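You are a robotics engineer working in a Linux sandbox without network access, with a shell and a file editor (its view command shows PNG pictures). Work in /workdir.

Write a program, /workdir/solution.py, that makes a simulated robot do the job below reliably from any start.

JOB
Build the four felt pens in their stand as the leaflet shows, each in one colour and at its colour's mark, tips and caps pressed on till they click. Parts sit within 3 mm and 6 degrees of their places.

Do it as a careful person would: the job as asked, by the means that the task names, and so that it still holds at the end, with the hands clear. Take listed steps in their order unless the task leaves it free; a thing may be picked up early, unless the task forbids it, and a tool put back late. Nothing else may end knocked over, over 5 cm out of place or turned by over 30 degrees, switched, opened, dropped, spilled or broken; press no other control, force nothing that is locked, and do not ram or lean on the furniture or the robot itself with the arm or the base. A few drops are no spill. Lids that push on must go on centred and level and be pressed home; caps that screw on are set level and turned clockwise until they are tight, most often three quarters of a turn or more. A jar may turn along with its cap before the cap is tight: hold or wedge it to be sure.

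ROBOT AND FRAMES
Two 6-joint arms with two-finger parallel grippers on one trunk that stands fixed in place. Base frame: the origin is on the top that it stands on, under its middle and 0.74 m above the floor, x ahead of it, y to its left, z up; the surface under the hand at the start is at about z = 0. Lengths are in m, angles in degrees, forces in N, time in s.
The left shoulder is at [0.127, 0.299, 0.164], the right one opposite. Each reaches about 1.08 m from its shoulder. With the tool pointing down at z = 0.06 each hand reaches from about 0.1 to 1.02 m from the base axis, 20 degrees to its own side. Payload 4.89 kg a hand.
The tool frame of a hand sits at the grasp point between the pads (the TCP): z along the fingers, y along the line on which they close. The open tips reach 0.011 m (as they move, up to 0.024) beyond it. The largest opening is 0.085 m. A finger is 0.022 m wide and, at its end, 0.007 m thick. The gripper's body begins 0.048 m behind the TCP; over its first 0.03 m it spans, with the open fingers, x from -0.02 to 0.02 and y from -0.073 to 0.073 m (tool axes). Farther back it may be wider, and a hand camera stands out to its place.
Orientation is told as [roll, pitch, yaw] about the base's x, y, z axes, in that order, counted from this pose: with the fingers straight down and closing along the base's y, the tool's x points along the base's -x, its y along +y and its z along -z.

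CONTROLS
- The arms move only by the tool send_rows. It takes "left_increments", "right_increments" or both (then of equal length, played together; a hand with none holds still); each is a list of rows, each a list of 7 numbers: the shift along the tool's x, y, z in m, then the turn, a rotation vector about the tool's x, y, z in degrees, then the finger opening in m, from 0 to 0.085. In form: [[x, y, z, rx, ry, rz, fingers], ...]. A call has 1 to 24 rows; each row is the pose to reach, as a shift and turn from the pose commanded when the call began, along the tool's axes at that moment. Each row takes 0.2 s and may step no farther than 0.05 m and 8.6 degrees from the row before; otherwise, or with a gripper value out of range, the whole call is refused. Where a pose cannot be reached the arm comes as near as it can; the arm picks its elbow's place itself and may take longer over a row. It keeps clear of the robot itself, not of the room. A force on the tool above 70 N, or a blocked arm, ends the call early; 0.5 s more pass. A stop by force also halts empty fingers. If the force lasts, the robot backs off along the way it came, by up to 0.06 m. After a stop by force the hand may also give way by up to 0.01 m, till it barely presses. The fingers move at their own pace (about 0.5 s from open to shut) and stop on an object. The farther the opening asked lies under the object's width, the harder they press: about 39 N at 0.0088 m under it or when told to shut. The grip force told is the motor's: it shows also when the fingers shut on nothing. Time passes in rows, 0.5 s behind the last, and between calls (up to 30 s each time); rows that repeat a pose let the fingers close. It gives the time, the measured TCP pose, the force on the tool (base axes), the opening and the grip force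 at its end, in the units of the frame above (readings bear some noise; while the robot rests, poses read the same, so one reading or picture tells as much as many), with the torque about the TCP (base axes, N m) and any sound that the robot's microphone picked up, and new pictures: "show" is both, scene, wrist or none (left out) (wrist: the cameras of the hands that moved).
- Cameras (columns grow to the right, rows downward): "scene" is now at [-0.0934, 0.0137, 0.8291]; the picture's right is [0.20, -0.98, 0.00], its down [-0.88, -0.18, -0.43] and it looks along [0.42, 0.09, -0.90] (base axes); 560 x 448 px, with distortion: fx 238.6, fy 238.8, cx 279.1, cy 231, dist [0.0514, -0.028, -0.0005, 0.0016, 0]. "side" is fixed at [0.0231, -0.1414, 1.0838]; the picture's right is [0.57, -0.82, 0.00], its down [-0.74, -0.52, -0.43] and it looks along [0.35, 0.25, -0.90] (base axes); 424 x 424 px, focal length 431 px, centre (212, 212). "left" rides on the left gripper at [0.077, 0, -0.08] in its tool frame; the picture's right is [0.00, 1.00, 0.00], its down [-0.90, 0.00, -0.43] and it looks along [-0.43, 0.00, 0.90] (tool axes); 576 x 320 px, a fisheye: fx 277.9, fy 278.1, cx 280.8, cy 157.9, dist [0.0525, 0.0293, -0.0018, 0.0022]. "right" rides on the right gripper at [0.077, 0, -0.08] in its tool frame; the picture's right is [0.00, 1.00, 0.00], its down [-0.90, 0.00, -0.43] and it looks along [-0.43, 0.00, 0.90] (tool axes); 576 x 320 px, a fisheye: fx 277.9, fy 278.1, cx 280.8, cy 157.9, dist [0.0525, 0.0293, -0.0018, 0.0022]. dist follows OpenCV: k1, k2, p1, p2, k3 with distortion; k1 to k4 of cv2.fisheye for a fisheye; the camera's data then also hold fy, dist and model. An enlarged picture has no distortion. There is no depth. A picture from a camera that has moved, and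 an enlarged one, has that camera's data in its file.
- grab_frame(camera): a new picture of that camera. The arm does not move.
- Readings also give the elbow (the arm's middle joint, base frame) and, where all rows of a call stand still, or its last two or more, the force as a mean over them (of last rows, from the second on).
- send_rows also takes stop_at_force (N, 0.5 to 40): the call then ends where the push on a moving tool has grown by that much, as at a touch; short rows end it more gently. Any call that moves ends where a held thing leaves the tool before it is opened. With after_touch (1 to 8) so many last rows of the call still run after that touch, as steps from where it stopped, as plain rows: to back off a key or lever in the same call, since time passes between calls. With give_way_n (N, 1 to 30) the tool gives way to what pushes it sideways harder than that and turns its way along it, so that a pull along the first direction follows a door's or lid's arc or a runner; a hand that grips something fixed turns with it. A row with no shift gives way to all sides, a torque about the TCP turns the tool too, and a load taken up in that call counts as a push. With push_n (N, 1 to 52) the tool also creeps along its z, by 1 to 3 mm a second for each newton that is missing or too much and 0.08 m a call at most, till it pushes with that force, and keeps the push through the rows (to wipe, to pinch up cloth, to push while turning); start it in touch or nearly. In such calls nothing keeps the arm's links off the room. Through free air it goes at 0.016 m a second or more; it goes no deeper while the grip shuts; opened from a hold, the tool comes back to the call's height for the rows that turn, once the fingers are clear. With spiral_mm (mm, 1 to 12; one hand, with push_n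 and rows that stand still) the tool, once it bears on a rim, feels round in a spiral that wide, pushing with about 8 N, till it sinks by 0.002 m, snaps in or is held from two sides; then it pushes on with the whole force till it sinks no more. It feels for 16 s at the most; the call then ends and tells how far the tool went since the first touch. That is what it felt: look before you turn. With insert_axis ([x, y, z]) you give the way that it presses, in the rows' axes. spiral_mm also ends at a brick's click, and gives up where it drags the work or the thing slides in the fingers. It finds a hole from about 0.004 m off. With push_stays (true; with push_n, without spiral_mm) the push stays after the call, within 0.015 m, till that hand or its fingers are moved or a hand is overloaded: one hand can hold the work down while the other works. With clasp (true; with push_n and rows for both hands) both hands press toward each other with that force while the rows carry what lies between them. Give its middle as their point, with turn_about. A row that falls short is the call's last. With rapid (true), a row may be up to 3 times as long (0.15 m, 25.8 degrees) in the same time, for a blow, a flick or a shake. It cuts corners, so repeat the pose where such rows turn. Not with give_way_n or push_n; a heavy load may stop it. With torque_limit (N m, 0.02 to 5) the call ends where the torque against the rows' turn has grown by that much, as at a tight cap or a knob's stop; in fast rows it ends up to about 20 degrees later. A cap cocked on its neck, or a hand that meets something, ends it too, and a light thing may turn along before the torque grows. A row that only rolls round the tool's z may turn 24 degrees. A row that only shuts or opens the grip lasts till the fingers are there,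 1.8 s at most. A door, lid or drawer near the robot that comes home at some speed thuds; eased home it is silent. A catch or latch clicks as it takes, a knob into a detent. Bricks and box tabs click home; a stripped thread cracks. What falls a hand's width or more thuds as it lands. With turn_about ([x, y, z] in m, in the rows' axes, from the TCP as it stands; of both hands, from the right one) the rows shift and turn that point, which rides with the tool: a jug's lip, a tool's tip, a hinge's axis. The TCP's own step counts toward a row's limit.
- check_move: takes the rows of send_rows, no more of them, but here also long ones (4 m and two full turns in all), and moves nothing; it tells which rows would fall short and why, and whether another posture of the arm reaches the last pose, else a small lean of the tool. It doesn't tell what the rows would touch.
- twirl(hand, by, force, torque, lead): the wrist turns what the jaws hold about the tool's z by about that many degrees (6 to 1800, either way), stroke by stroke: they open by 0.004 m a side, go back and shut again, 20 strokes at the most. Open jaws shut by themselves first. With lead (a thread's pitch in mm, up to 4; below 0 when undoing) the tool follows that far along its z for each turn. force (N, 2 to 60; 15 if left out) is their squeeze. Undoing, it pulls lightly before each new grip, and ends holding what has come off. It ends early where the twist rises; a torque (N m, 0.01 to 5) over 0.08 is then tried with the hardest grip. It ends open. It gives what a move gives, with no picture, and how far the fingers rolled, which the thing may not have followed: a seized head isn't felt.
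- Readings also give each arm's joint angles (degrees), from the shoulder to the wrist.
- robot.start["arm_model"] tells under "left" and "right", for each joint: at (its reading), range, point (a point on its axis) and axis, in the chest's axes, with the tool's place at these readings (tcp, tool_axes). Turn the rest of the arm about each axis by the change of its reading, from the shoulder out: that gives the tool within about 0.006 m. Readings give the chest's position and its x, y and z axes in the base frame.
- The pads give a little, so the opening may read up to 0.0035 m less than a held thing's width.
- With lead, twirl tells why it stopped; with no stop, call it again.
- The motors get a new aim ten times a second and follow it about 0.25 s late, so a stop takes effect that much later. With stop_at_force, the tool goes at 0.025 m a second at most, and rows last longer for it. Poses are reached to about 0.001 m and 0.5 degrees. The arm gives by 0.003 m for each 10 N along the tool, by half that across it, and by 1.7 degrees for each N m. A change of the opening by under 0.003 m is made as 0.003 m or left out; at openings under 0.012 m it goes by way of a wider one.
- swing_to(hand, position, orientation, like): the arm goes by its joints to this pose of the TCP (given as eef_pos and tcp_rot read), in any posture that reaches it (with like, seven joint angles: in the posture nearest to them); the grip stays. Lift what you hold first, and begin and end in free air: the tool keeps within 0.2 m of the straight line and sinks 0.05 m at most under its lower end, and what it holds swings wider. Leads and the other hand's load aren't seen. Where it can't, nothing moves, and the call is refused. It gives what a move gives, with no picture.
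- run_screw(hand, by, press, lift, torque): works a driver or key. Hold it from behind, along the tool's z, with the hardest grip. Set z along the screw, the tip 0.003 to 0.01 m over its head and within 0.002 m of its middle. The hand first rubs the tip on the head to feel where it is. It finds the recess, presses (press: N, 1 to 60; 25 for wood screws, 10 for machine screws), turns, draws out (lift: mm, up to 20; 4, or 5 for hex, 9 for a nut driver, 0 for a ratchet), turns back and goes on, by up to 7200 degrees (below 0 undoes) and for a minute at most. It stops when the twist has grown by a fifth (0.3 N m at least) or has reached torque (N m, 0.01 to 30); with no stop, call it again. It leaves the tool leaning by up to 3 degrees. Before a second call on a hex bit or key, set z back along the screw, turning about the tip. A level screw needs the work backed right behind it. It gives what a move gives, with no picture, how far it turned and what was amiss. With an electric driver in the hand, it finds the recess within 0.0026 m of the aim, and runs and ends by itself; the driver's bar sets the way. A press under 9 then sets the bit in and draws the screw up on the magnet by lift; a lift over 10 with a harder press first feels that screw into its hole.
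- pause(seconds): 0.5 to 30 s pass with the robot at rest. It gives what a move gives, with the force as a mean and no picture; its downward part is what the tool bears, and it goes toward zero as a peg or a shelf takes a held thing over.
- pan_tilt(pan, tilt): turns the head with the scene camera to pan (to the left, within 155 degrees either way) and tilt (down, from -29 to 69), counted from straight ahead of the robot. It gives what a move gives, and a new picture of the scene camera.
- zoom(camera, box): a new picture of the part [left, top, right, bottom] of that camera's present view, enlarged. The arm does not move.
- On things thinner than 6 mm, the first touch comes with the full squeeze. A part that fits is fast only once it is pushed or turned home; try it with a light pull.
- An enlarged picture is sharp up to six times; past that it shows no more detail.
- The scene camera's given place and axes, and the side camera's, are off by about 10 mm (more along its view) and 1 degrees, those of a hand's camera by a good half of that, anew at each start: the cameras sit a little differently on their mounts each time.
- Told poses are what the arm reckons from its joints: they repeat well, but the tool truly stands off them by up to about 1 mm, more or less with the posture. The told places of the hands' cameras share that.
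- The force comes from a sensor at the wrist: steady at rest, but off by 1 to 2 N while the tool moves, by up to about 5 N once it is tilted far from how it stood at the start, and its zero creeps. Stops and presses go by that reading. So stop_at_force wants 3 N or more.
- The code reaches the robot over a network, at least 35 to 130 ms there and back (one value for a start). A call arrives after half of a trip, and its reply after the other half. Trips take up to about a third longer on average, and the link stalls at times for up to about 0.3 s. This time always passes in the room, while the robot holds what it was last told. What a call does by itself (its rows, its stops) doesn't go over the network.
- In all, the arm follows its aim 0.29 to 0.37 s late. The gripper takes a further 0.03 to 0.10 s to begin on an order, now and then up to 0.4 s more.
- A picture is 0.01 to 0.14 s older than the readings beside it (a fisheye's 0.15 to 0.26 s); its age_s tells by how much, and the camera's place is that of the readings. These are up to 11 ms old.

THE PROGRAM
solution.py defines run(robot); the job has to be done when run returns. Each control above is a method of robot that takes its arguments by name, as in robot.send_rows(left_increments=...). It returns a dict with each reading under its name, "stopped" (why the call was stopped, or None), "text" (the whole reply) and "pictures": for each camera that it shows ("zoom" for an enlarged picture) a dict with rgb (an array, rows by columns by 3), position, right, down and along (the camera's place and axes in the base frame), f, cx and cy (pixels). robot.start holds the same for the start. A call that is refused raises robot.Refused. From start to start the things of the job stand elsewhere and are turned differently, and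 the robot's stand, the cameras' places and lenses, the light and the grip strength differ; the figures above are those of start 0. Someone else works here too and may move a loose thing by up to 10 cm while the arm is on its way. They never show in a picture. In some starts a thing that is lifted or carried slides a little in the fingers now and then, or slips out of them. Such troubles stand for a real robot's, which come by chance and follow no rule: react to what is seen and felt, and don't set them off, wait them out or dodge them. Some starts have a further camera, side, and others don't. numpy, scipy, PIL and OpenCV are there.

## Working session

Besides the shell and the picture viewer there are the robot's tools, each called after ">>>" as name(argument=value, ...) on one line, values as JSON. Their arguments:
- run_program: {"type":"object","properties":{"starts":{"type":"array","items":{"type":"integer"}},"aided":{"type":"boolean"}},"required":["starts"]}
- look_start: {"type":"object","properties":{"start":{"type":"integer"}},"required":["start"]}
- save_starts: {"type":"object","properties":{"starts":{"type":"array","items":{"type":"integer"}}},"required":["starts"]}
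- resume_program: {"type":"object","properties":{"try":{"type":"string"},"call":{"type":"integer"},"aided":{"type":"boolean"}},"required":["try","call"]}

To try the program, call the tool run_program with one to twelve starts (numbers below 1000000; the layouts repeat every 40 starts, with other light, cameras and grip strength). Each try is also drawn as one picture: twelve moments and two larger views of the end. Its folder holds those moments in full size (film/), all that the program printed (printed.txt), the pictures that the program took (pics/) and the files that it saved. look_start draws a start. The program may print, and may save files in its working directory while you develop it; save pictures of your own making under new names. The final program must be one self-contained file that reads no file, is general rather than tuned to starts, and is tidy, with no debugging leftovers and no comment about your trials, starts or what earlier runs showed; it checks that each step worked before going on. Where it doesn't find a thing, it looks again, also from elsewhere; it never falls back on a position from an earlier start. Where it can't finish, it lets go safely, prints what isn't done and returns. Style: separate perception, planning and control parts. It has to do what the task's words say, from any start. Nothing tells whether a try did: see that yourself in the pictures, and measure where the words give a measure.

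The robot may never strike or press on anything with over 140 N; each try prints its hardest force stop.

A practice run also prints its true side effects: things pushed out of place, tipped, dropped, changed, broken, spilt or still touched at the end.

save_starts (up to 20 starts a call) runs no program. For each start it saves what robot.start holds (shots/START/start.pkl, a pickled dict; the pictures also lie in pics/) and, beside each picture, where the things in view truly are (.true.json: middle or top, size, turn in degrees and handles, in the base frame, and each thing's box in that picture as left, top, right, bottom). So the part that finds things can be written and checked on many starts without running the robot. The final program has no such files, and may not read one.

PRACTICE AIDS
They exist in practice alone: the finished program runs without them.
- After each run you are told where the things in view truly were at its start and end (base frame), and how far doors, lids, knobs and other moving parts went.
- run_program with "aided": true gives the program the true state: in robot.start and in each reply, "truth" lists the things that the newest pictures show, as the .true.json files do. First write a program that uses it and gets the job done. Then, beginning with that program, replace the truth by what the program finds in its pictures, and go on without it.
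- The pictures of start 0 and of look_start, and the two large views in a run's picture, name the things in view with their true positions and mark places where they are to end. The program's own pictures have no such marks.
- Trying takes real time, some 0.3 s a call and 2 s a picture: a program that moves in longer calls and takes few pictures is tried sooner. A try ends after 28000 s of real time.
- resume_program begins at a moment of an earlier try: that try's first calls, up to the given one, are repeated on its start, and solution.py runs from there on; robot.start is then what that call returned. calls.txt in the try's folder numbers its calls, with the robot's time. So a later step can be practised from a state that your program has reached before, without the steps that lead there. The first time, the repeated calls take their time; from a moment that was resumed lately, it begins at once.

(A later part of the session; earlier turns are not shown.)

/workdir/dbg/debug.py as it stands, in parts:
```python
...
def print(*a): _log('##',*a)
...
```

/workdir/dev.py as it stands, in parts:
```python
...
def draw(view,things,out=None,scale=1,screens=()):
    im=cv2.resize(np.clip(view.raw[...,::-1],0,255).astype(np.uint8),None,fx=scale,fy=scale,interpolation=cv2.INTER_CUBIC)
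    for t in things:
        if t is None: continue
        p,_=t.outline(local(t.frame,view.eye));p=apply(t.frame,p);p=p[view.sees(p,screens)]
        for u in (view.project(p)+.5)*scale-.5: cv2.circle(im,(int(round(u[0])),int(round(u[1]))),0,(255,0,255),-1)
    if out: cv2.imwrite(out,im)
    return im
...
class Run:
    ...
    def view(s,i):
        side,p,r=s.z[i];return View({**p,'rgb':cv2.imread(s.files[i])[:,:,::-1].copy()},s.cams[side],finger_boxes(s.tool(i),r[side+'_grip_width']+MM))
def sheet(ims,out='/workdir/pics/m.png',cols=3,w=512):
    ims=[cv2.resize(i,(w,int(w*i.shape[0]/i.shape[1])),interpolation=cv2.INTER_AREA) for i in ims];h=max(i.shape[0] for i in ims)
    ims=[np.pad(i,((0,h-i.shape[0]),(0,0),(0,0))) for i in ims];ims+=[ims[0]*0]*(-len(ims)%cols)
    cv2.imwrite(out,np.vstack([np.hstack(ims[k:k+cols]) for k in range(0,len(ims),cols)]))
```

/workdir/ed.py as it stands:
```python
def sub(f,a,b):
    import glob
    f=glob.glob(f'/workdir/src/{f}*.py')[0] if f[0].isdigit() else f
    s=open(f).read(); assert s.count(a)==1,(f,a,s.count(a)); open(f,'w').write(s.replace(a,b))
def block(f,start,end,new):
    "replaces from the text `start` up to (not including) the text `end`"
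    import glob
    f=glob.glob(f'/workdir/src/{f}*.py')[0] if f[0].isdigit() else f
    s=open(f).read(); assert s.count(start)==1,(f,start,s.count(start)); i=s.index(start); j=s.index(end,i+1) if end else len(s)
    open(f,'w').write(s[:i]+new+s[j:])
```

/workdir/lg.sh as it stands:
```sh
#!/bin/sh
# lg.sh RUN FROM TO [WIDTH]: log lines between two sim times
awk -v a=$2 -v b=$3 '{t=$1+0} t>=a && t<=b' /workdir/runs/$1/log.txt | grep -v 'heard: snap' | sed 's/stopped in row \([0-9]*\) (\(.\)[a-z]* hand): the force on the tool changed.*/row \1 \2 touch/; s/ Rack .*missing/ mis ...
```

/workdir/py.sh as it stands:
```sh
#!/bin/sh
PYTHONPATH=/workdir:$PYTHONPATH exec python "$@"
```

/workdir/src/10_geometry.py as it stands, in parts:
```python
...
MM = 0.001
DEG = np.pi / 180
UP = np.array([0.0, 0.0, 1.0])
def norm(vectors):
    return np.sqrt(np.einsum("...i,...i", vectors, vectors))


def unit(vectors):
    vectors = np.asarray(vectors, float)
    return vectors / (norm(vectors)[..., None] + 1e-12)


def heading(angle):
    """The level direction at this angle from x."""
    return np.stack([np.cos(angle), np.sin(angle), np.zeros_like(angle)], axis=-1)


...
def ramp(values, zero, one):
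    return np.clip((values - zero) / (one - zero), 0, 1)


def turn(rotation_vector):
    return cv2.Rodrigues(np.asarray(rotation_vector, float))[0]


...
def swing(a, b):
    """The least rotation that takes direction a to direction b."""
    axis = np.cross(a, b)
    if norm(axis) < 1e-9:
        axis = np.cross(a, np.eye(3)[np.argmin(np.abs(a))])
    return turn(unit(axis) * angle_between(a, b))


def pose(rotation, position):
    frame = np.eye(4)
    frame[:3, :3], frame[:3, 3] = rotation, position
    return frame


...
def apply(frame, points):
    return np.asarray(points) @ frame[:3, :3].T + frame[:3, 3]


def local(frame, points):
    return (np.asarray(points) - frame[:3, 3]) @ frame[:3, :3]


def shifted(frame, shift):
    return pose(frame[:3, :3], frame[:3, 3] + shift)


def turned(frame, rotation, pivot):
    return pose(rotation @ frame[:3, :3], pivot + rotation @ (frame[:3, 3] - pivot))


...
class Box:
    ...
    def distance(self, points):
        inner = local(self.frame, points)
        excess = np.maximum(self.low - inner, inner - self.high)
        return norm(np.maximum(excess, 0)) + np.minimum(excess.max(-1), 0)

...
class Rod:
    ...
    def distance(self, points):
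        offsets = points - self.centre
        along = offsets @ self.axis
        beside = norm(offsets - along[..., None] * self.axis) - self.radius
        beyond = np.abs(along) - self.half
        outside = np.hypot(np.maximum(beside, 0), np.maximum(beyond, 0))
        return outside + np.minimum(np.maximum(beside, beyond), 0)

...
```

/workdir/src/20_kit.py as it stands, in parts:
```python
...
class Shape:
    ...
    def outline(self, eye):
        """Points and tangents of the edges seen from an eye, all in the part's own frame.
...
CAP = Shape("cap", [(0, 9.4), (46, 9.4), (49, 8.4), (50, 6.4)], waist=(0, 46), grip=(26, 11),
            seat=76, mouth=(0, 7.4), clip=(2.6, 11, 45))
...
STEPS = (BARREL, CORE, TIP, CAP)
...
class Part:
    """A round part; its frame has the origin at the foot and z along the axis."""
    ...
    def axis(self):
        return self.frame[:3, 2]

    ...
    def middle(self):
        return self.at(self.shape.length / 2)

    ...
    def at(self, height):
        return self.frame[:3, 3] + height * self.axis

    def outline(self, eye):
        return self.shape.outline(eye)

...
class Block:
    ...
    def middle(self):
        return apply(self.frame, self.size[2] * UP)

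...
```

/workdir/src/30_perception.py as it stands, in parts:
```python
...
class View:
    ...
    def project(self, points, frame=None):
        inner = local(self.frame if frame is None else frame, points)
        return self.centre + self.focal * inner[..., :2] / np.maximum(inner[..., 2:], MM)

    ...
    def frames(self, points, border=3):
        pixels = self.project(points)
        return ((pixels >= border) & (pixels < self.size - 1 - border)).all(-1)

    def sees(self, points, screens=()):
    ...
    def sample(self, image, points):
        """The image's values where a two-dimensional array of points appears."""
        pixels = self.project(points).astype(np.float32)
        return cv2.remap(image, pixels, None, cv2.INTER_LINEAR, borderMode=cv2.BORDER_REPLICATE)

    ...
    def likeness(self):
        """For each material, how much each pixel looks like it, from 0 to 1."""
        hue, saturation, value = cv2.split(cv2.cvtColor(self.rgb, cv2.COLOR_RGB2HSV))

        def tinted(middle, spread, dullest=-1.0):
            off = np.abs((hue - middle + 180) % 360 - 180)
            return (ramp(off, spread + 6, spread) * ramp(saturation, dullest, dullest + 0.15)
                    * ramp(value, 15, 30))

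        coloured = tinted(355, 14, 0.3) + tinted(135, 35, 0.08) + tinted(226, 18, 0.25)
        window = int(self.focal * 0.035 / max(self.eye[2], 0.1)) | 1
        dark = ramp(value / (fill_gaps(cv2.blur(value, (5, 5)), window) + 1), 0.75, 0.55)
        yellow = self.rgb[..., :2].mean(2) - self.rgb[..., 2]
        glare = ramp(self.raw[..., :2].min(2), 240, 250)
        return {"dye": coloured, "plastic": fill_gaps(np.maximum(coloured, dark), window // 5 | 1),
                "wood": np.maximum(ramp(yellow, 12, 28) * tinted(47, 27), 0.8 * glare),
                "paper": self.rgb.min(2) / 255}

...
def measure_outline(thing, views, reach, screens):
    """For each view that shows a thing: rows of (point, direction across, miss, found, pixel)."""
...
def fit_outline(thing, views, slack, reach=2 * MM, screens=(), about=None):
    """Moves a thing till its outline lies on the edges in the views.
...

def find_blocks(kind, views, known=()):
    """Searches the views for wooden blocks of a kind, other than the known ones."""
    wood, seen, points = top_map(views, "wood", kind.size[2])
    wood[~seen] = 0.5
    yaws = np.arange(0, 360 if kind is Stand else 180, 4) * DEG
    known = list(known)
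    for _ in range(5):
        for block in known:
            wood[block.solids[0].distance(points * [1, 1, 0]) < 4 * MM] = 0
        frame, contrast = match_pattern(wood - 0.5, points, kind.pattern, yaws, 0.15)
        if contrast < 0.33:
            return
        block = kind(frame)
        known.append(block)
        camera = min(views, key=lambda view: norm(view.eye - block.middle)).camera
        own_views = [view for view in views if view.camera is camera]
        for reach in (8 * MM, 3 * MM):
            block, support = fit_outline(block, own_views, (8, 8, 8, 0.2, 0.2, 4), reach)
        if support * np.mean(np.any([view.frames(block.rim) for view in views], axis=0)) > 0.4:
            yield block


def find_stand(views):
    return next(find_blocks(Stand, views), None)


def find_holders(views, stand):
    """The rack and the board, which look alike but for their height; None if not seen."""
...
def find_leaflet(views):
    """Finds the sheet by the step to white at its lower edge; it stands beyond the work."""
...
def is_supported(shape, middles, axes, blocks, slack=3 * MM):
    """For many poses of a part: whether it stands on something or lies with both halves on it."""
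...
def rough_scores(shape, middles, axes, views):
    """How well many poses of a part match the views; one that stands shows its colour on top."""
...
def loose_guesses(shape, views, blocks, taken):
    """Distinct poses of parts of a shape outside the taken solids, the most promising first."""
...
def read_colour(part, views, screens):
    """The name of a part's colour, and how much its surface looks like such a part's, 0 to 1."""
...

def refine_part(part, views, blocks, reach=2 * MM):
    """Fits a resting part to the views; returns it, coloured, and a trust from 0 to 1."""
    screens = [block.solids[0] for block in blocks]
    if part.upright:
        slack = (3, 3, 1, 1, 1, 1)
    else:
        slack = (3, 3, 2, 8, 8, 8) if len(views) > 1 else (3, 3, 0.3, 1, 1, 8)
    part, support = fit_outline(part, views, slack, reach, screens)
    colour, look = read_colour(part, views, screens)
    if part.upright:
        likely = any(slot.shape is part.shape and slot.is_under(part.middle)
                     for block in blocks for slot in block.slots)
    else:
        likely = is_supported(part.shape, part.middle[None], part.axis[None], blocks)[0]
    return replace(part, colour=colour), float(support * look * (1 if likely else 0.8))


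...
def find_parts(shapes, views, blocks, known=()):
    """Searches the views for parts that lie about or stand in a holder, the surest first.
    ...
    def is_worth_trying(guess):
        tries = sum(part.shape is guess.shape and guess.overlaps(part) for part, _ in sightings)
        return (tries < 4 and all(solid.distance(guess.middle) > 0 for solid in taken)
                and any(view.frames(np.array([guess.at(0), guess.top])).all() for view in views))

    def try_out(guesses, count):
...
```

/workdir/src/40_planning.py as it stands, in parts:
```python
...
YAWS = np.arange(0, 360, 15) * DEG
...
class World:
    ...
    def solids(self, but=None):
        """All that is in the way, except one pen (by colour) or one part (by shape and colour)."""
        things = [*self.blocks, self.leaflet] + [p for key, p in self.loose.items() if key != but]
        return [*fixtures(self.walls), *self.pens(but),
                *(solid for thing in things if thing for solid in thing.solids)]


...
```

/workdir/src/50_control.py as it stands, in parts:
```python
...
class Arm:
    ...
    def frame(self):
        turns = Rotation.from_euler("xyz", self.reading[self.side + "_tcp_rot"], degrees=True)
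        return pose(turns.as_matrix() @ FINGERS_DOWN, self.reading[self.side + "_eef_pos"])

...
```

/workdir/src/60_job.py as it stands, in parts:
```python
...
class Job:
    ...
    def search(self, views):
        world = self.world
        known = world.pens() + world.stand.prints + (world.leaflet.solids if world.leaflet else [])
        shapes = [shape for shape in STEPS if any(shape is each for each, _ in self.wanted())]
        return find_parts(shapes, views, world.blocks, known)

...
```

```bash
cd /workdir && cp solution.py runs/good_029.py; for s in 100 102 107 108 90; do echo "== $s"; grep -E "##" runs/029_start$s/log.txt | cut -c1-200; done; grep -h "insert False" runs/029_start*/log.txt | cut -c1-120; grep -l "LEANT\|OUT OF" runs/029_start*/log.txt
```

```text
== 100
497s c300 z41 ## Looking again, since the hand was stopped on its way.
498s c301 z41 ## The blue ink core slipped out of the fingers.
812s c479 z65 ## Looking again, since the green tip is not where it was.
1548s c936 z113 ## All four pens are built.
== 102
692s c452 z71 ## Looking again, since the red tip is missing.
948s c589 z87 ## Looking again, since the hand was stopped on its way.
951s c591 z87 ## The green tip slipped out of the fingers.
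1428s c886 z134 ## Looking again, since the hand was stopped on its way.
1433s c889 z134 ## The blue tip slipped out of the fingers.
2056s c1292 z180 ## All four pens are built.
== 107
663s c369 z49 ## Looking again, since the red tip is not where it was.
1517s c879 z103 ## All four pens are built.
== 108
448s c272 z38 ## Looking again, since the hand was stopped on its way.
449s c273 z38 ## The green ink core slipped out of the fingers.
626s c367 z53 ## Looking again, since the blue ink core is not where it was.
1594s c972 z117 ## All four pens are built.
== 90
679s c398 z52 ## Looking again, since the red tip is not where it was.
1847s c1136 z134 ## All four pens are built.
762s c446 z61 insert False red tip off [-0.7 -0.5 10.5] F [-0.2 -2.1 -0.9]
1620s c991 z116 insert False black cap off [0.7 -0.6 42.2] F [-0.5 -0.3 3.2]
1628s c997 z117 insert False black cap off [0.1 0.5 42.8] F [-0.9 -1.1 2.9]
1635s c1003 z118 insert False black cap off [0.1 -0.2 42.1] F [-0.7 -0.9 2.1]
1643s c1009 z119 insert False black cap off [-0.2 -0.3 42.6] F [-0.4 -1.0 2.5]
1650s c1015 z120 insert False black cap off [0.1 0.2 42.7] F [-1.3 -0.9 1.8]
1658s c1021 z121 insert False black cap off [0.4 0.0 42.8] F [-0.7 -0.8 2.3]
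1666s c1027 z122 insert False black cap off [0.2 0.0 42.4] F [-0.6 -1.5 2.4]
1673s c1033 z123 insert False black cap off [0.2 0.1 42.3] F [-0.7 -0.8 2.4]
1681s c1039 z124 insert False black cap off [0.3 0.3 42.2] F [-0.9 -1.1 2.4]
1689s c1045 z125 insert False black cap off [0.0 0.5 42.2] F [-0.4 -0.8 1.9]
1697s c1051 z126 insert False black cap off [0.1 0.1 42.3] F [-1.1 -0.7 2.6]
```

```bash
cd /workdir && ./lg.sh 029_start90 660 800 190; echo ...; ./lg.sh 029_start90 1575 1640 150; ./lg.sh 029_start90 1697 1800 150 | grep -v "pick False"; echo; ./lg.sh 029_start102 150 200 240 | grep -E "seen|stock"; ./lg.sh 029_start102 520 770 200 | grep -E "seen|stock|##"
```

```text
670s c393 z51   seen red-tip:0.80
670s c393 z51 inspect red tip [180.3 -300.3 6.0] yaw 60 pitch -0.2 moved [0.3 -0.3 -0.7]
679s c398 z52 ## Looking again, since the red tip is not where it was.
679s c398 z52   last fits {'Stand': 0.9, 'Board': 0.98, 'Part': 0.04} black tip [178.2 -298.8 6.0] yaw 58 pitch -0.3 0.01
732s c437 z60   seen gre-cap:0.94 red-tip:0.90 bla-cap:0.84 blu-tip:0.84 red-cap:0.84 gre-tip:0.77 bla-tip:0.70 blu-cap:0.67
732s c437 z60   seen gre-cap:0.92 red-cap:0.79 blu-tip:0.78 bla-tip:0.49 bla-tip:0.48
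732s c437 z60 stock Stand [296.0 -19.7 -0.1] -138.5 missing []
768s c449 z62   seen gre-tip:0.90 bla-tip:0.48
768s c449 z62 inspect green tip [320.1 -381.8 6.8] yaw 170 pitch 1.0 moved [-0.4 0.3 0.6]
768s c449 z62 pick False right green tip w [85.3] None
768s c449 z62 pick False left green tip w [85.3] None
768s c449 z62 pick False right green tip w [85.3] None
768s c449 z62 pick False left green tip w [85.3] None
783s c455 z63   confirm right green tip [0.7 0.5 0.0] 0.92 tilt 0 open [30.0]
788s c458 z63   stop: row 5 r touch
789s c459 z63   gap [-0.4] F [0.6 0.7 1.5] stand 0.86 [0.0 -0.0 -0.0]
795s c462 z63 roll True green tip
...
1582s c970 z114   seen bla-cap:0.67
1582s c970 z114 inspect black cap [385.1 -307.1 23.1] yaw -161 pitch 41.8 moved [-0.0 0.2 1.1]
1596s c976 z115   confirm right black cap [1.3 -0.1 0.0] 0.52 tilt 3 open [34.4]
1607s c983 z115 pick True right black cap w [21.2] [17.2 -0.0 43.1][-0.71 -0.00 -0.71]
1615s c988 z116   held 0.67 foot [-0.6 1.0 3.6] tilt [-0.0 -0.6 0.0]
1615s c988 z116   seat [282.7 -42.7 78.8] stand 0.00 [0.0 0.0 0.0] pen 0.84 [1.1 0.2 0.2]
1619s c990 z116   stop: row 6 r touch
1620s c991 z116 insert False black cap off [0.7 -0.6 42.2] F [-0.5 -0.3 3.2]
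1623s c994 z117   held 0.75 foot [-1.0 0.3 0.5] tilt [0.3 -1.4 -0.2]
1623s c994 z117   seat [282.9 -42.8 78.8] stand 0.00 [0.0 0.0 0.0] pen 0.84 [1.2 0.1 0.2]
1626s c996 z117   stop: row 6 r touch
1628s c997 z117 insert False black cap off [0.1 0.5 42.8] F [-0.9 -1.1 2.9]
1630s c1000 z118   held 0.81 foot [0.1 -0.3 0.6] tilt [0.2 -0.4 -0.2]
1630s c1000 z118   seat [282.8 -42.7 78.8] stand 0.00 [0.0 0.0 0.0] pen 0.84 [1.1 0.2 0.2]
1634s c1002 z118   stop: row 6 r touch
1635s c1003 z118 insert False black cap off [0.1 -0.2 42.1] F [-0.7 -0.9 2.1]
1638s c1006 z119   held 0.77 foot [-0.3 -0.2 -0.0] tilt [0.1 -0.8 -0.1]
1638s c1006 z119   seat [282.5 -42.8 78.7] stand 0.00 [0.0 0.0 0.0] pen 0.83 [0.9 0.1 0.1]
1697s c1051 z126 insert False black cap off [0.1 0.1 42.3] F [-1.1 -0.7 2.6]
1713s c1057 z126   stop: row 9 r touch
1717s c1060 z126 laid [213.6 57.5 80.3]
1746s c1073 z128   seen bla-cap:0.77
1746s c1073 z128 inspect black cap [209.9 37.3 9.3] yaw -123 pitch 0.8 moved [9.9 -2.7 -0.1]
1755s c1078 z129   confirm left black cap [0.1 -0.2 0.0] 0.87 tilt 24 open [32.0]
1765s c1085 z129 pick True left black cap w [18.8] [15.1 0.2 29.5][-0.91 0.00 -0.43]
1774s c1090 z130   held 0.89 foot [-0.2 -0.1 0.4] tilt [0.0 -0.2 -0.1]
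1774s c1090 z130   seat [283.3 -43.1 79.6] stand 0.00 [0.0 0.0 0.0] pen 0.94 [1.6 -0.0 1.0]
1780s c1093 z130 insert True black cap off [0.2 -0.2 1.9] F [2.5 0.7 4.6]
1790s c1099 z131   clip 142.6 black cap [281.7 -42.2 103.9] yaw 53 pitch 89.9 0.79

155s c105 z22   seen red-cap:0.88 blu-ink:0.84 bla-ink:0.84 blu-tip:0.84 gre-ink:0.83 blu-bar:0.78 red-ink:0.74 gre-bar:0.73 red-bar:0.66 bla-bar:0.65 red-tip:0.57 gre-tip:0.46
155s c105 z22   seen blu-cap:0.85 red-cap:0.85 bla-cap:0.84 gre-cap:0.82 gre-tip:0.79 blu-tip:0.79 bla-ink:0.53 red-cap:0.46
155s c105 z22 stock Stand [334.6 75.0 -0.0] 6.6 missing ['red tip', 'black tip']
647s c443 z70   seen red-cap:0.74 blu-tip:0.57 gre-cap:0.55
647s c443 z70   seen blu-cap:0.88 gre-cap:0.82 blu-tip:0.79 gre-tip:0.78 blu-tip:0.68 red-cap:0.64 bla-cap:0.63
647s c443 z70 stock Stand [334.6 74.9 0.4] 6.6 missing ['red tip', 'black tip']
692s c452 z71 ## Looking again, since the red tip is missing.
749s c492 z79   seen blu-cap:0.89 red-cap:0.84 gre-tip:0.84 bla-cap:0.83 gre-cap:0.83 blu-tip:0.82 red-tip:0.78 bla-tip:0.70 bla-tip:0.49
749s c492 z79   seen red-cap:0.84 blu-tip:0.76 bla-tip:0.46
749s c492 z79 stock Stand [334.7 74.8 0.4] 6.6 missing []
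```

```bash
cd /workdir && cat > exp/h2.py <<'EOF'
from dev import *
A=Run('029_start90')
sheet([draw(A.view(z),[]) for z in (52,61,62,115,116)]+[draw(Run('029_start'+r).view(z),[]) for r,z in (('100',65),('107',49),('108',53))],cols=4,w=320)
EOF
./py.sh exp/h2.py
```

```text
(no output)
```

View /workdir/pics/m.png

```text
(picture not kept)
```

```bash
cd /workdir; grep -l "insert False red tip" runs/029_start*/log.txt; grep -h -B3 -A5 "insert False red tip" runs/029_start*/log.txt | cut -c1-170; grep stock runs/029_start102/log.txt | cut -c1-200 | head -3; ./lg.sh 029_start108 450 630 200 | grep -E "seen|inspect|last"; cat > exp/h2.py <<'EOF'
from dev import *
R=Run('029_start102');V=[R.view(z) for z in range(1,9)];stand=find_stand(V);B=[b for b in [stand,*find_holders(V,stand)] if b]
print([(type(b).__name__,b.middle*1e3) for b in B])
sheet([draw(v,B) for v in V[5:7]]+[cv2.cvtColor((v.likeness['wood']*255).astype(np.uint8),cv2.COLOR_GRAY2BGR) for v in V[5:7]],cols=4,w=320)
EOF
./py.sh exp/h2.py
```

```text
runs/029_start100/log.txt
755s c441 z61   held 0.88 foot [0.4 -0.4 0.2] tilt [-0.2 -0.2 0.3]
755s c441 z61   seat [260.3 -27.5 82.6] stand 0.00 [0.0 0.0 0.0] pen 0.99 [-0.2 0.5 0.3]
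762s c446 z61   press 0 zero -1.3 12.0/-1 10.6/1 10.4/7 11.5/-1
762s c446 z61 insert False red tip off [-0.7 -0.5 10.5] F [-0.2 -2.1 -0.9]
765s c449 z62   held 0.83 foot [0.2 0.0 0.1] tilt [-0.0 -0.4 0.0]
765s c449 z62   seat [260.5 -27.5 82.4] stand 0.00 [0.0 0.0 0.0] pen 0.99 [-0.1 0.5 0.1]
778s c460 z62   heard: snap
779s c461 z62   press 1 zero -1.0 12.4/-1 10.2/-0 9.5/2 8.6/4 7.7/7 7.4/10 6.0/13 5.3/16 5.0/18 1.6/13 2.4/-1
779s c461 z62 insert True red tip off [-2.4 0.7 1.4] F [0.2 -2.0 -1.1]
155s c105 z22 stock Stand [334.6 75.0 -0.0] 6.6 Rack [313.8 288.5 0.1] 71.2 Board [314.8 -262.1 0.5] -90.1 Leaflet [514.0 50.5 0.0] 2.0 missing ['red tip', 'black tip']
647s c443 z70 stock Stand [334.6 74.9 0.4] 6.6 Rack [313.4 288.7 0.2] 71.2 Board [314.8 -270.0 -0.2] 89.9 Leaflet [512.0 52.0 0.0] 2.0 missing ['red tip', 'black tip']
749s c492 z79 stock Stand [334.7 74.8 0.4] 6.6 Rack [313.2 288.5 0.2] 71.3 Board [314.8 -255.2 -0.1] -90.0 Leaflet [513.0 56.1 0.0] 2.0 missing []
496s c309 z46   seen blu-ink:0.92 red-cap:0.83 gre-ink:0.73 blu-ink:0.72 bla-ink:0.60 blu-tip:0.53 bla-tip:0.48
496s c309 z46   seen red-cap:0.97 blu-cap:0.96 red-tip:0.95 gre-tip:0.89 gre-cap:0.84 bla-cap:0.81 gre-ink:0.76 blu-tip:0.76 bla-tip:0.74 gre-ink:0.53
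542s c323 z48   seen gre-ink:0.93
542s c323 z48 inspect green ink core [354.5 41.3 4.2] yaw 88 pitch -0.1 moved [0.1 0.1 0.1]
626s c367 z53   seen 
626s c367 z53   last fits {'Stand': 0.66, 'Board': 0.97, 'Part': 0.09} blue ink core [187.0 -7.3 64.8] yaw 4 pitch 89.4 0.07
[('Stand', array([334.6,  75. ,  30. ])), ('Rack', array([313.8, 288.4,  22.1])), ('Board', array([ 314.8, -262.2,   16.5]))]
```

View /workdir/pics/m.png

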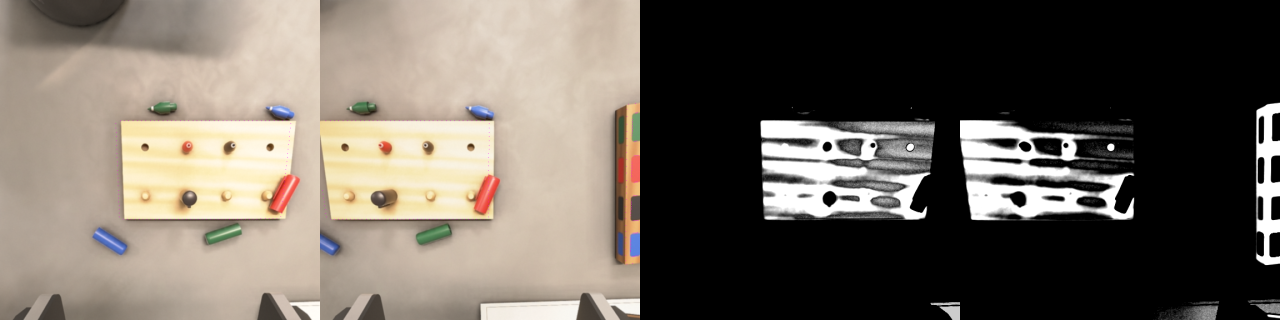

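```bash
cd /workdir && cat > exp/h2.py <<'EOF'
from dev import *
R=Run('029_start102');v=R.view(7);P=np.array([[[315,y,16] for y in (-350,-300,-250,-200,-160)]])*MM
print(v.sample(v.raw,P)[0],v.sample(v.rgb,P)[0],v.camera.balance*100,v.sample(v.raw,P+[.17,0,0])[0,2])
R=Run('029_start108');V=[R.view(z) for z in range(39,47)];stand=find_stand(V);B=[b for b in [stand,*find_holders(V,stand)] if b];lf=find_leaflet(V)
known=stand.prints+lf.solids+[s for q in stand.slots for s in q.solids]
r=find_parts(STEPS[1:],V[:4],B,known)
for p,t in r: print(p,p.middle*1e3,p.axis,round(t,2),[len(x) for x in measure_outline(p,V[:4],.6*MM,[b.solids[0] for b in B])])
ims=[draw(v,[p for p,t in r]) for v in V[2:4]]
R=Run('029_start90');V=[R.view(z) for z in range(53,61)];stand=find_stand(V);B=[b for b in [stand,*find_holders(V,stand)] if b];W=[R.view(113),R.view(114)]
r=find_parts([CAP],W,B,[])
for p,t in r:
    print(p,p.middle*1e3,p.axis,round(t,2));q=replace(p,frame=pose(p.frame[:3,:3]*[1,-1,-1],p.top));q,t=refine_part(q,W,B);print(' rev',q.middle*1e3,q.axis,t)
for n,g in enumerate(itertools.islice(loose_guesses(CAP,W,B,[]),12)):
    q,t=refine_part(g,W,B);print('   ',n,g.middle*1e3,round(np.arcsin(g.axis[2])/DEG),rough_scores(CAP,g.middle[None],g.axis[None],W)*100,round(t,2))
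sheet(ims+[draw(v,[p]) for v in W],cols=2,w=500)
EOF
./py.sh exp/h2.py
```

```text
[[244.9 229.8 179. ]
 [245.8 229.7 177.5]
 [247.8 233.  183.7]
 [248.7 236.  197.7]
 [247.3 235.5 204.3]] [[227.4 229.2 196.3]
 [227.9 229.2 195.1]
 [232.  233.  201.4]
 [234.6 235.5 216.6]
 [233.8 235.4 224.4]] [ 92.   99.9 109.7] [183.8 170.2 156.2]
blue ink core [153.  -58.9  31.8] [0.4 0.1 0.9] 0.87 [108]
red cap [ 427.4 -140.3    9.6] [-0.9 -0.5 -0. ] 0.84 [80]
green ink core [354.5  41.2   4.6] [-0. -1. -0.] 0.73 [166, 164]
blue ink core [259.6 255.9  38.2] [ 0. -0.  1.] 0.71 [105, 109]
black ink core [263.6 367.4  38.1] [ 0. -0.  1.] 0.61 [105, 97]
blue tip [ 283.1 -170.    25.9] [-0.  0.  1.] 0.52 [110]
black tip [174.3 -54.5  36.8] [-0.8 -0.6  0.1] 0.49 [125]
black cap [ 385.1 -307.2   23.1] [-0.7 -0.2  0.7] 0.68
 rev [ 386.5 -306.8   23. ] [ 0.7  0.2 -0.6] 0.6286881140127838
    0 [ 385.6 -306.4   24.1] 44 [72.4] 0.67
    1 [ 387.6 -306.4   24.1] -44 [71.4] 0.62
    2 [ 393.6 -318.4    9.4] 0 [41.4] 0.22
```

View /workdir/pics/m.png

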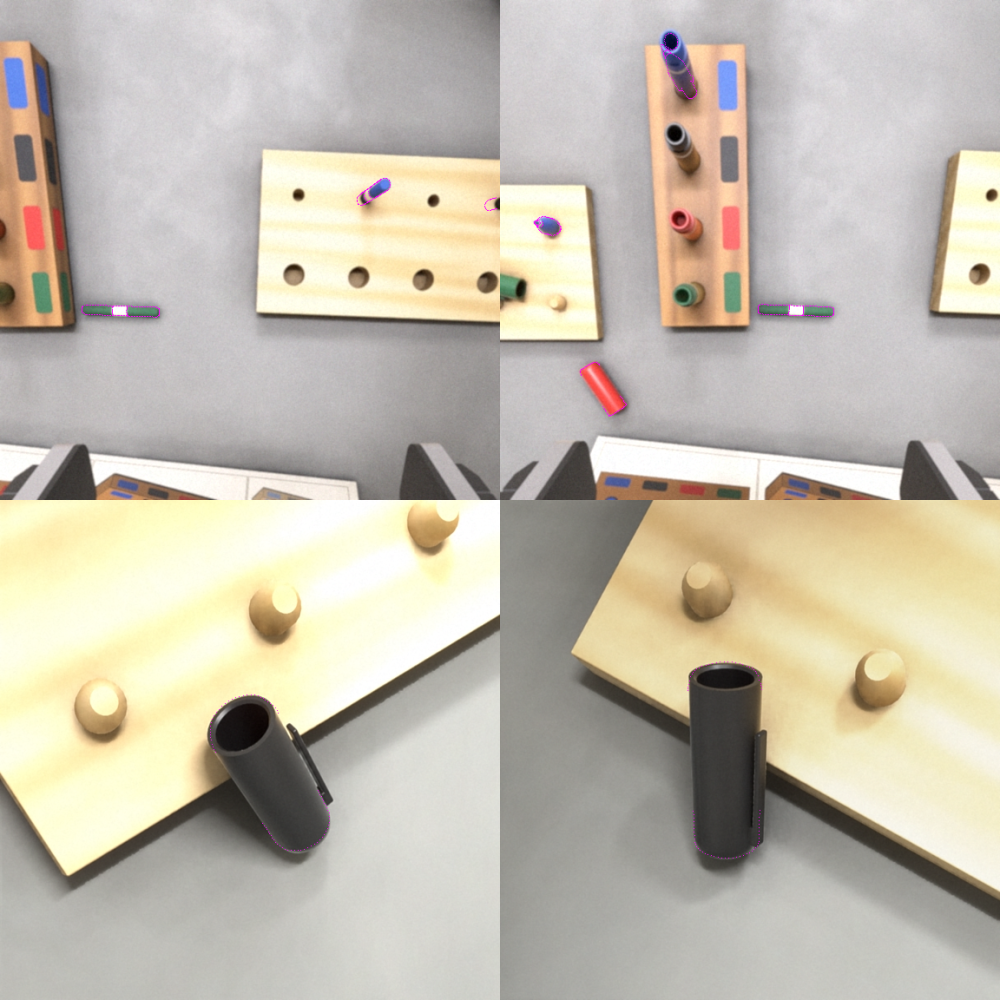

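```bash
cd /workdir && grep -n -A12 "def hides" src/10_geometry.py | head -50; cat > exp/h2.py <<'EOF'
from dev import *
R=Run('029_start90');V=[R.view(z) for z in range(53,61)];stand=find_stand(V);B=[b for b in [stand,*find_holders(V,stand)] if b];W=[R.view(113),R.view(114)]
G=list(itertools.islice(loose_guesses(CAP,W,B,[]),2));g=np.random.default_rng(0);ims=[]
for p in G:
    q0,t0=refine_part(p,W,B)
    r=[refine_part(replace(p,frame=shifted(turned(p.frame,turn(g.normal(0,4,3)*DEG),p.middle),g.normal(0,1,3)*MM)),W,B) for k in range(25)]
    q,t=max(r,key=lambda e:e[1]);print(np.array(sorted(e[1] for e in r))*100,q.middle*1e3,np.arcsin(q.axis[2])/DEG,read_colour(q,W,[]),q0.middle*1e3,np.arcsin(q0.axis[2])/DEG)
for x in (q0,q):
    for v in W:
        im=draw(v,[],scale=2);pt=apply(x.frame,x.outline(local(x.frame,v.eye))[0])
        for u in (v.project(pt)+.5)*2-.5: cv2.circle(im,(int(round(u[0])),int(round(u[1]))),1,(255,0,255),-1)
        ims.append(cv2.getRectSubPix(im,(340,480),tuple(map(float,2*v.project(x.middle[None])[0]))))
sheet(ims,cols=4,w=340)
EOF
./py.sh exp/h2.py
```

```text
120:    def hides(self, eye, points):
121-        start = local(self.frame, eye)
122-        way = local(self.frame, points) - start + 1e-12
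123-        crossings = np.array([(self.low - start) / way, (self.high - start) / way])
124-        enter, leave = crossings.min(0).max(-1), crossings.max(0).min(-1)
125-        return (enter < leave) & (leave > 0) & (enter < 0.998)
126-
127-    def skin(self, spacing):
128-        """Points that cover the surface."""
129-        ticks = [np.linspace(a, b, int(np.ceil((b - a) / spacing)) + 1)
130-                 for a, b in zip(self.low, self.high)]
131-        grid = np.stack(np.meshgrid(*ticks), -1).reshape(-1, 3)
132-        return apply(self.frame, grid[((grid == self.low) | (grid == self.high)).any(1)])
--
152:    def hides(self, eye, points):
153-        nearest = norm(self.centre - eye) + np.linspace(-self.extent, self.extent, 15)
154-        depths = np.minimum(nearest, norm(points - eye)[:, None] - MM)
155-        probes = eye + unit(points - eye)[:, None] * depths[..., None]
156-        return self.distance(probes).min(1) < -0.3 * MM
157-
158-    def spine(self, spacing):
159-        """Points along the axis: balls of the rod's radius about them stand for the rod."""
160-        reach = max(self.half - self.radius / 2, 0)
161-        steps = np.linspace(-reach, reach, int(2 * reach / spacing) + 2)
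162-        return self.centre + steps[:, None] * self.axis
163-
164-
[42.2 42.9 44.  45.2 49.9 51.9 58.6 58.9 60.  60.2 60.2 60.8 60.8 61.  61.5 62.8 64.4 65.5 66.1 66.8 66.8 67.2 67.5 67.5 68. ] [ 385.1 -307.1   23.1] 41.385705121606314 ('black', np.float64(1.0)) [ 385.2 -307.2   23.4] 42.27902602242178
[34.4 35.8 37.4 40.8 45.2 45.8 49.5 53.2 53.3 53.5 53.8 54.5 57.  60.3 60.3 60.3 60.7 60.7 60.7 61.1 61.5 62.9 63.4 64.2 70.8] [ 386.9 -306.9   22.2] -40.69305194682343 ('black', np.float64(1.0)) [ 386.9 -307.2   23.3] -40.95278506465422
```

View /workdir/pics/m.png

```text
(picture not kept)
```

```bash
cd /workdir && cat > exp/bore.py <<'EOF'
from dev import *
rows=[]
for f in sorted(glob.glob('/workdir/runs/02[4579]*/log.txt')):
    run=f.split('/')[-2];R=Run(run)
    for l in open(f):
        m=re.search(r'z(\d+) inspect (\w+) cap \[(.*?)\] yaw (\S+) pitch (\S+)',l)
        if not m or abs(float(m[5]))>70: continue
        z=int(m[1]);y,p=float(m[4])*DEG,float(m[5])*DEG;ax=np.cos(p)*heading(y)+np.sin(p)*UP
        cap=Part(CAP,m[2],pose(swing(UP,ax),np.array(m[3].split(),float)*MM-ax*CAP.length/2))
        for view in (R.view(z-1),R.view(z)):
            for sign,end in ((-1,cap.at(0)),(1,cap.top)):
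                rings=end+np.array([3,8.3])[:,None,None]*MM*(heading(YAWS)@cap.frame[:3,:3].T);facing=sign*unit(view.eye-end)@cap.axis
                if facing>.1 and view.sees(end[None])[0]:
                    b,r=np.median(view.sample(view.rgb,rings).sum(2),axis=1);rows.append((sign,facing,b/r,m[2],run,z))
for sign in(-1,1):
    for lo,hi in((.1,.2),(.2,.3),(.3,.45),(.45,1)):
        x=sorted(r[2] for r in rows if r[0]==sign and lo<=r[1]<hi);print(sign,lo,len(x),np.percentile(x,[0,5,25,50,75,95,100])*100 if x else '')
print([(r[0],round(r[1],2),round(r[2],2),*r[3:]) for r in rows if r[1]>.2 and r[0]*(.7-r[2])>-.05])
EOF
./py.sh exp/bore.py | sed 's/np.float[0-9]*//g'
```

```text
-1 0.1 12 [37.4 42.1 46.7 54.1 65.3 80.2 88. ]
-1 0.2 5 [17.5 22.1 40.4 45.4 49.5 55.2 56.7]
-1 0.3 0 
-1 0.45 8 [25.4 25.7 31.5 36.1 37.8 44.2 46.3]
1 0.1 67 [ 71.5  80.   92.9 104.3 114.9 128.6 135.2]
1 0.2 0 
1 0.3 1 [24.5 24.5 24.5 24.5 24.5 24.5 24.5]
1 0.45 1 [24. 24. 24. 24. 24. 24. 24.]
[(1, (0.71), (0.24), 'black', '029_start90', 114), (1, (0.39), (0.24), 'black', '029_start90', 114)]
```

```bash
cd /workdir && cat > /tmp/e1.py <<'EOF'
from ed import *
sub('30','''def refine_part(part, views, blocks, reach=2 * MM):''','''def ends_match(cap, views):
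    """Tells whether a cap looks hollow at its mouth and not at its top, where views show them."""
    ring = CAP.radius * heading(np.arange(0, 360, 15) * DEG) @ cap.frame[:3, :3].T
    votes = 0.0
    for view, (sign, end) in itertools.product(views, ((-1, cap.at(0)), (1, cap.top))):
        facing = sign * unit(view.eye - end) @ cap.axis
        if facing > 0.25 and view.sees(end[None])[0]:
            colours = view.sample(view.rgb, end + np.array([0.3 * ring, 0.88 * ring]))
            bore, rim = np.median(colours.sum(2), axis=1)
            votes += sign * facing * (bore / (rim + 1) - 0.7)
    return votes >= 0


def refine_part(part, views, blocks, reach=2 * MM):''')
sub('30','''        likely = is_supported(part.shape, part.middle[None], part.axis[None], blocks)[0]
''','''        likely = (is_supported(part.shape, part.middle[None], part.axis[None], blocks)[0]
                  and (part.shape is not CAP or ends_match(part, views)))
''')
sub('30','''        return (tries < 4 and all(solid.distance(guess.middle) > 0 for solid in taken)
                and any(view.frames(np.array([guess.at(0), guess.top])).all() for view in views))
''','''        return tries < 4 and any(view.frames(np.array([guess.at(0), guess.top])).all()
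                                 and view.sees(guess.middle[None], taken)[0] for view in views)
''')
sub('30','''        own_views = [view for view in views if view.camera is camera]
        for reach in (8 * MM, 3 * MM):
            block, support = fit_outline(block, own_views, (8, 8, 8, 0.2, 0.2, 4), reach)
''','''        block, support = refine_block(block, [view for view in views if view.camera is camera])
''')
sub('30','''def find_blocks(kind, views, known=()):''','''def refine_block(guess, views):
    """Fits a block to the views from several places along its length, as glare may hide an end."""
    best, to_beat = (guess, 0.0), 0.0
    for slide in np.array([0, -10, 10, -20, 20]) * MM:
        block = replace(guess, frame=shifted(guess.frame, slide * guess.frame[:3, 0]))
        for reach in (8 * MM, 3 * MM):
            block, support = fit_outline(block, views, (8, 8, 8, 0.2, 0.2, 4), reach)
        if support > to_beat:
            best, to_beat = (block, support), support + 0.03
    return best


def find_blocks(kind, views, known=()):''')
sub('30','glare = ramp(self.raw[..., :2].min(2), 240, 250)','glare = ramp(self.raw[..., :2].mean(2), 232, 246)')
EOF
./py.sh /tmp/e1.py; cat > exp/blocks.py <<'EOF'
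"blocks found in every 8-view survey, against the log"
from dev import *
for f in sorted(glob.glob('/workdir/runs/02[45789]*/log.txt'))[int(sys.argv[1])::2]:
    run=f.split('/')[-2];R=Run(run);out=[];L=[l for l in open(f) if ' stock ' in l]
    ref={k:np.median([np.array(re.search(k+r' \[(.*?)\]',l)[1].split(),float) for l in L if k in l],0) for k in('Rack','Board')}
    for n,l in enumerate(L[:3]):
        z=R.o+7 if n==0 else int(l.split()[2][1:]);V=[R.view(i) for i in range(z-7,z+1)]
        if len({v.camera for v in V})<2: continue
        ref['Stand']=np.array(re.search(r'Stand \[(.*?)\]',l)[1].split(),float)
        s=find_stand(V);B=[s,*find_holders(V,s)] if s else [None]*3
        out.append('/'.join('None' if b is None else f'{norm(b.frame[:3,3]*1e3-ref[k]):.0f}' for b,k in zip(B,('Stand','Rack','Board'))))
    print(run.replace('_start',':'),*out,end=' | ',flush=True)
EOF
(./py.sh exp/blocks.py 0 > /tmp/a.txt 2>&1 & ./py.sh exp/blocks.py 1; wait; cat /tmp/a.txt)
```

```text
024:2 0/0/0 0/0/0 | 024:21 0/0/0 | 024:24 0/0/0 | 024:27 0/0/0 0/0/0 | 024:8 0/0/0 | 025:21 0/0/0 | 025:29 0/0/0 | 025:44 0/0/0 0/0/0 | 025:57 0/0/0 | 027:54 0/0/0 0/0/0 0/0/0 | 027:84 0/0/0 | 027:91 0/0/0 0/0/0 0/0/0 | 027:98 0/0/0 | 028:60 0/0/0 | 028:63 0/0/0 | 028:66 0/0/0 | 028:68 0/0/0 | 029:102 0/0/3 0/0/3 | 029:105 0/0/0 | 029:107 0/0/0 0/0/0 | 029:90 0/0/0 0/0/0 | 024:19 0/0/0 0/0/0 | 024:20 0/0/0 | 024:22 0/0/0 0/0/0 | 024:25 0/0/0 | 024:29 0/0/0 0/0/0 0/0/0 | 025:13 0/0/0 | 025:24 0/0/0 0/0/0 | 025:3 0/0/0 | 025:45 0/0/0 | 027:47 0/0/0 0/0/0 0/0/0 | 027:81 0/0/0 0/0/0 0/0/0 | 027:89 0/0/0 | 027:96 0/0/0 | 028:50 0/0/0 | 028:62 0/0/0 | 028:65 0/0/0 | 028:67 0/0/0 | 029:100 0/0/0 0/0/0 0/0/0 | 029:103 0/0/0 | 029:106 0/0/0 | 029:108 0/0/0 0/0/0 0/0/0 | 
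```

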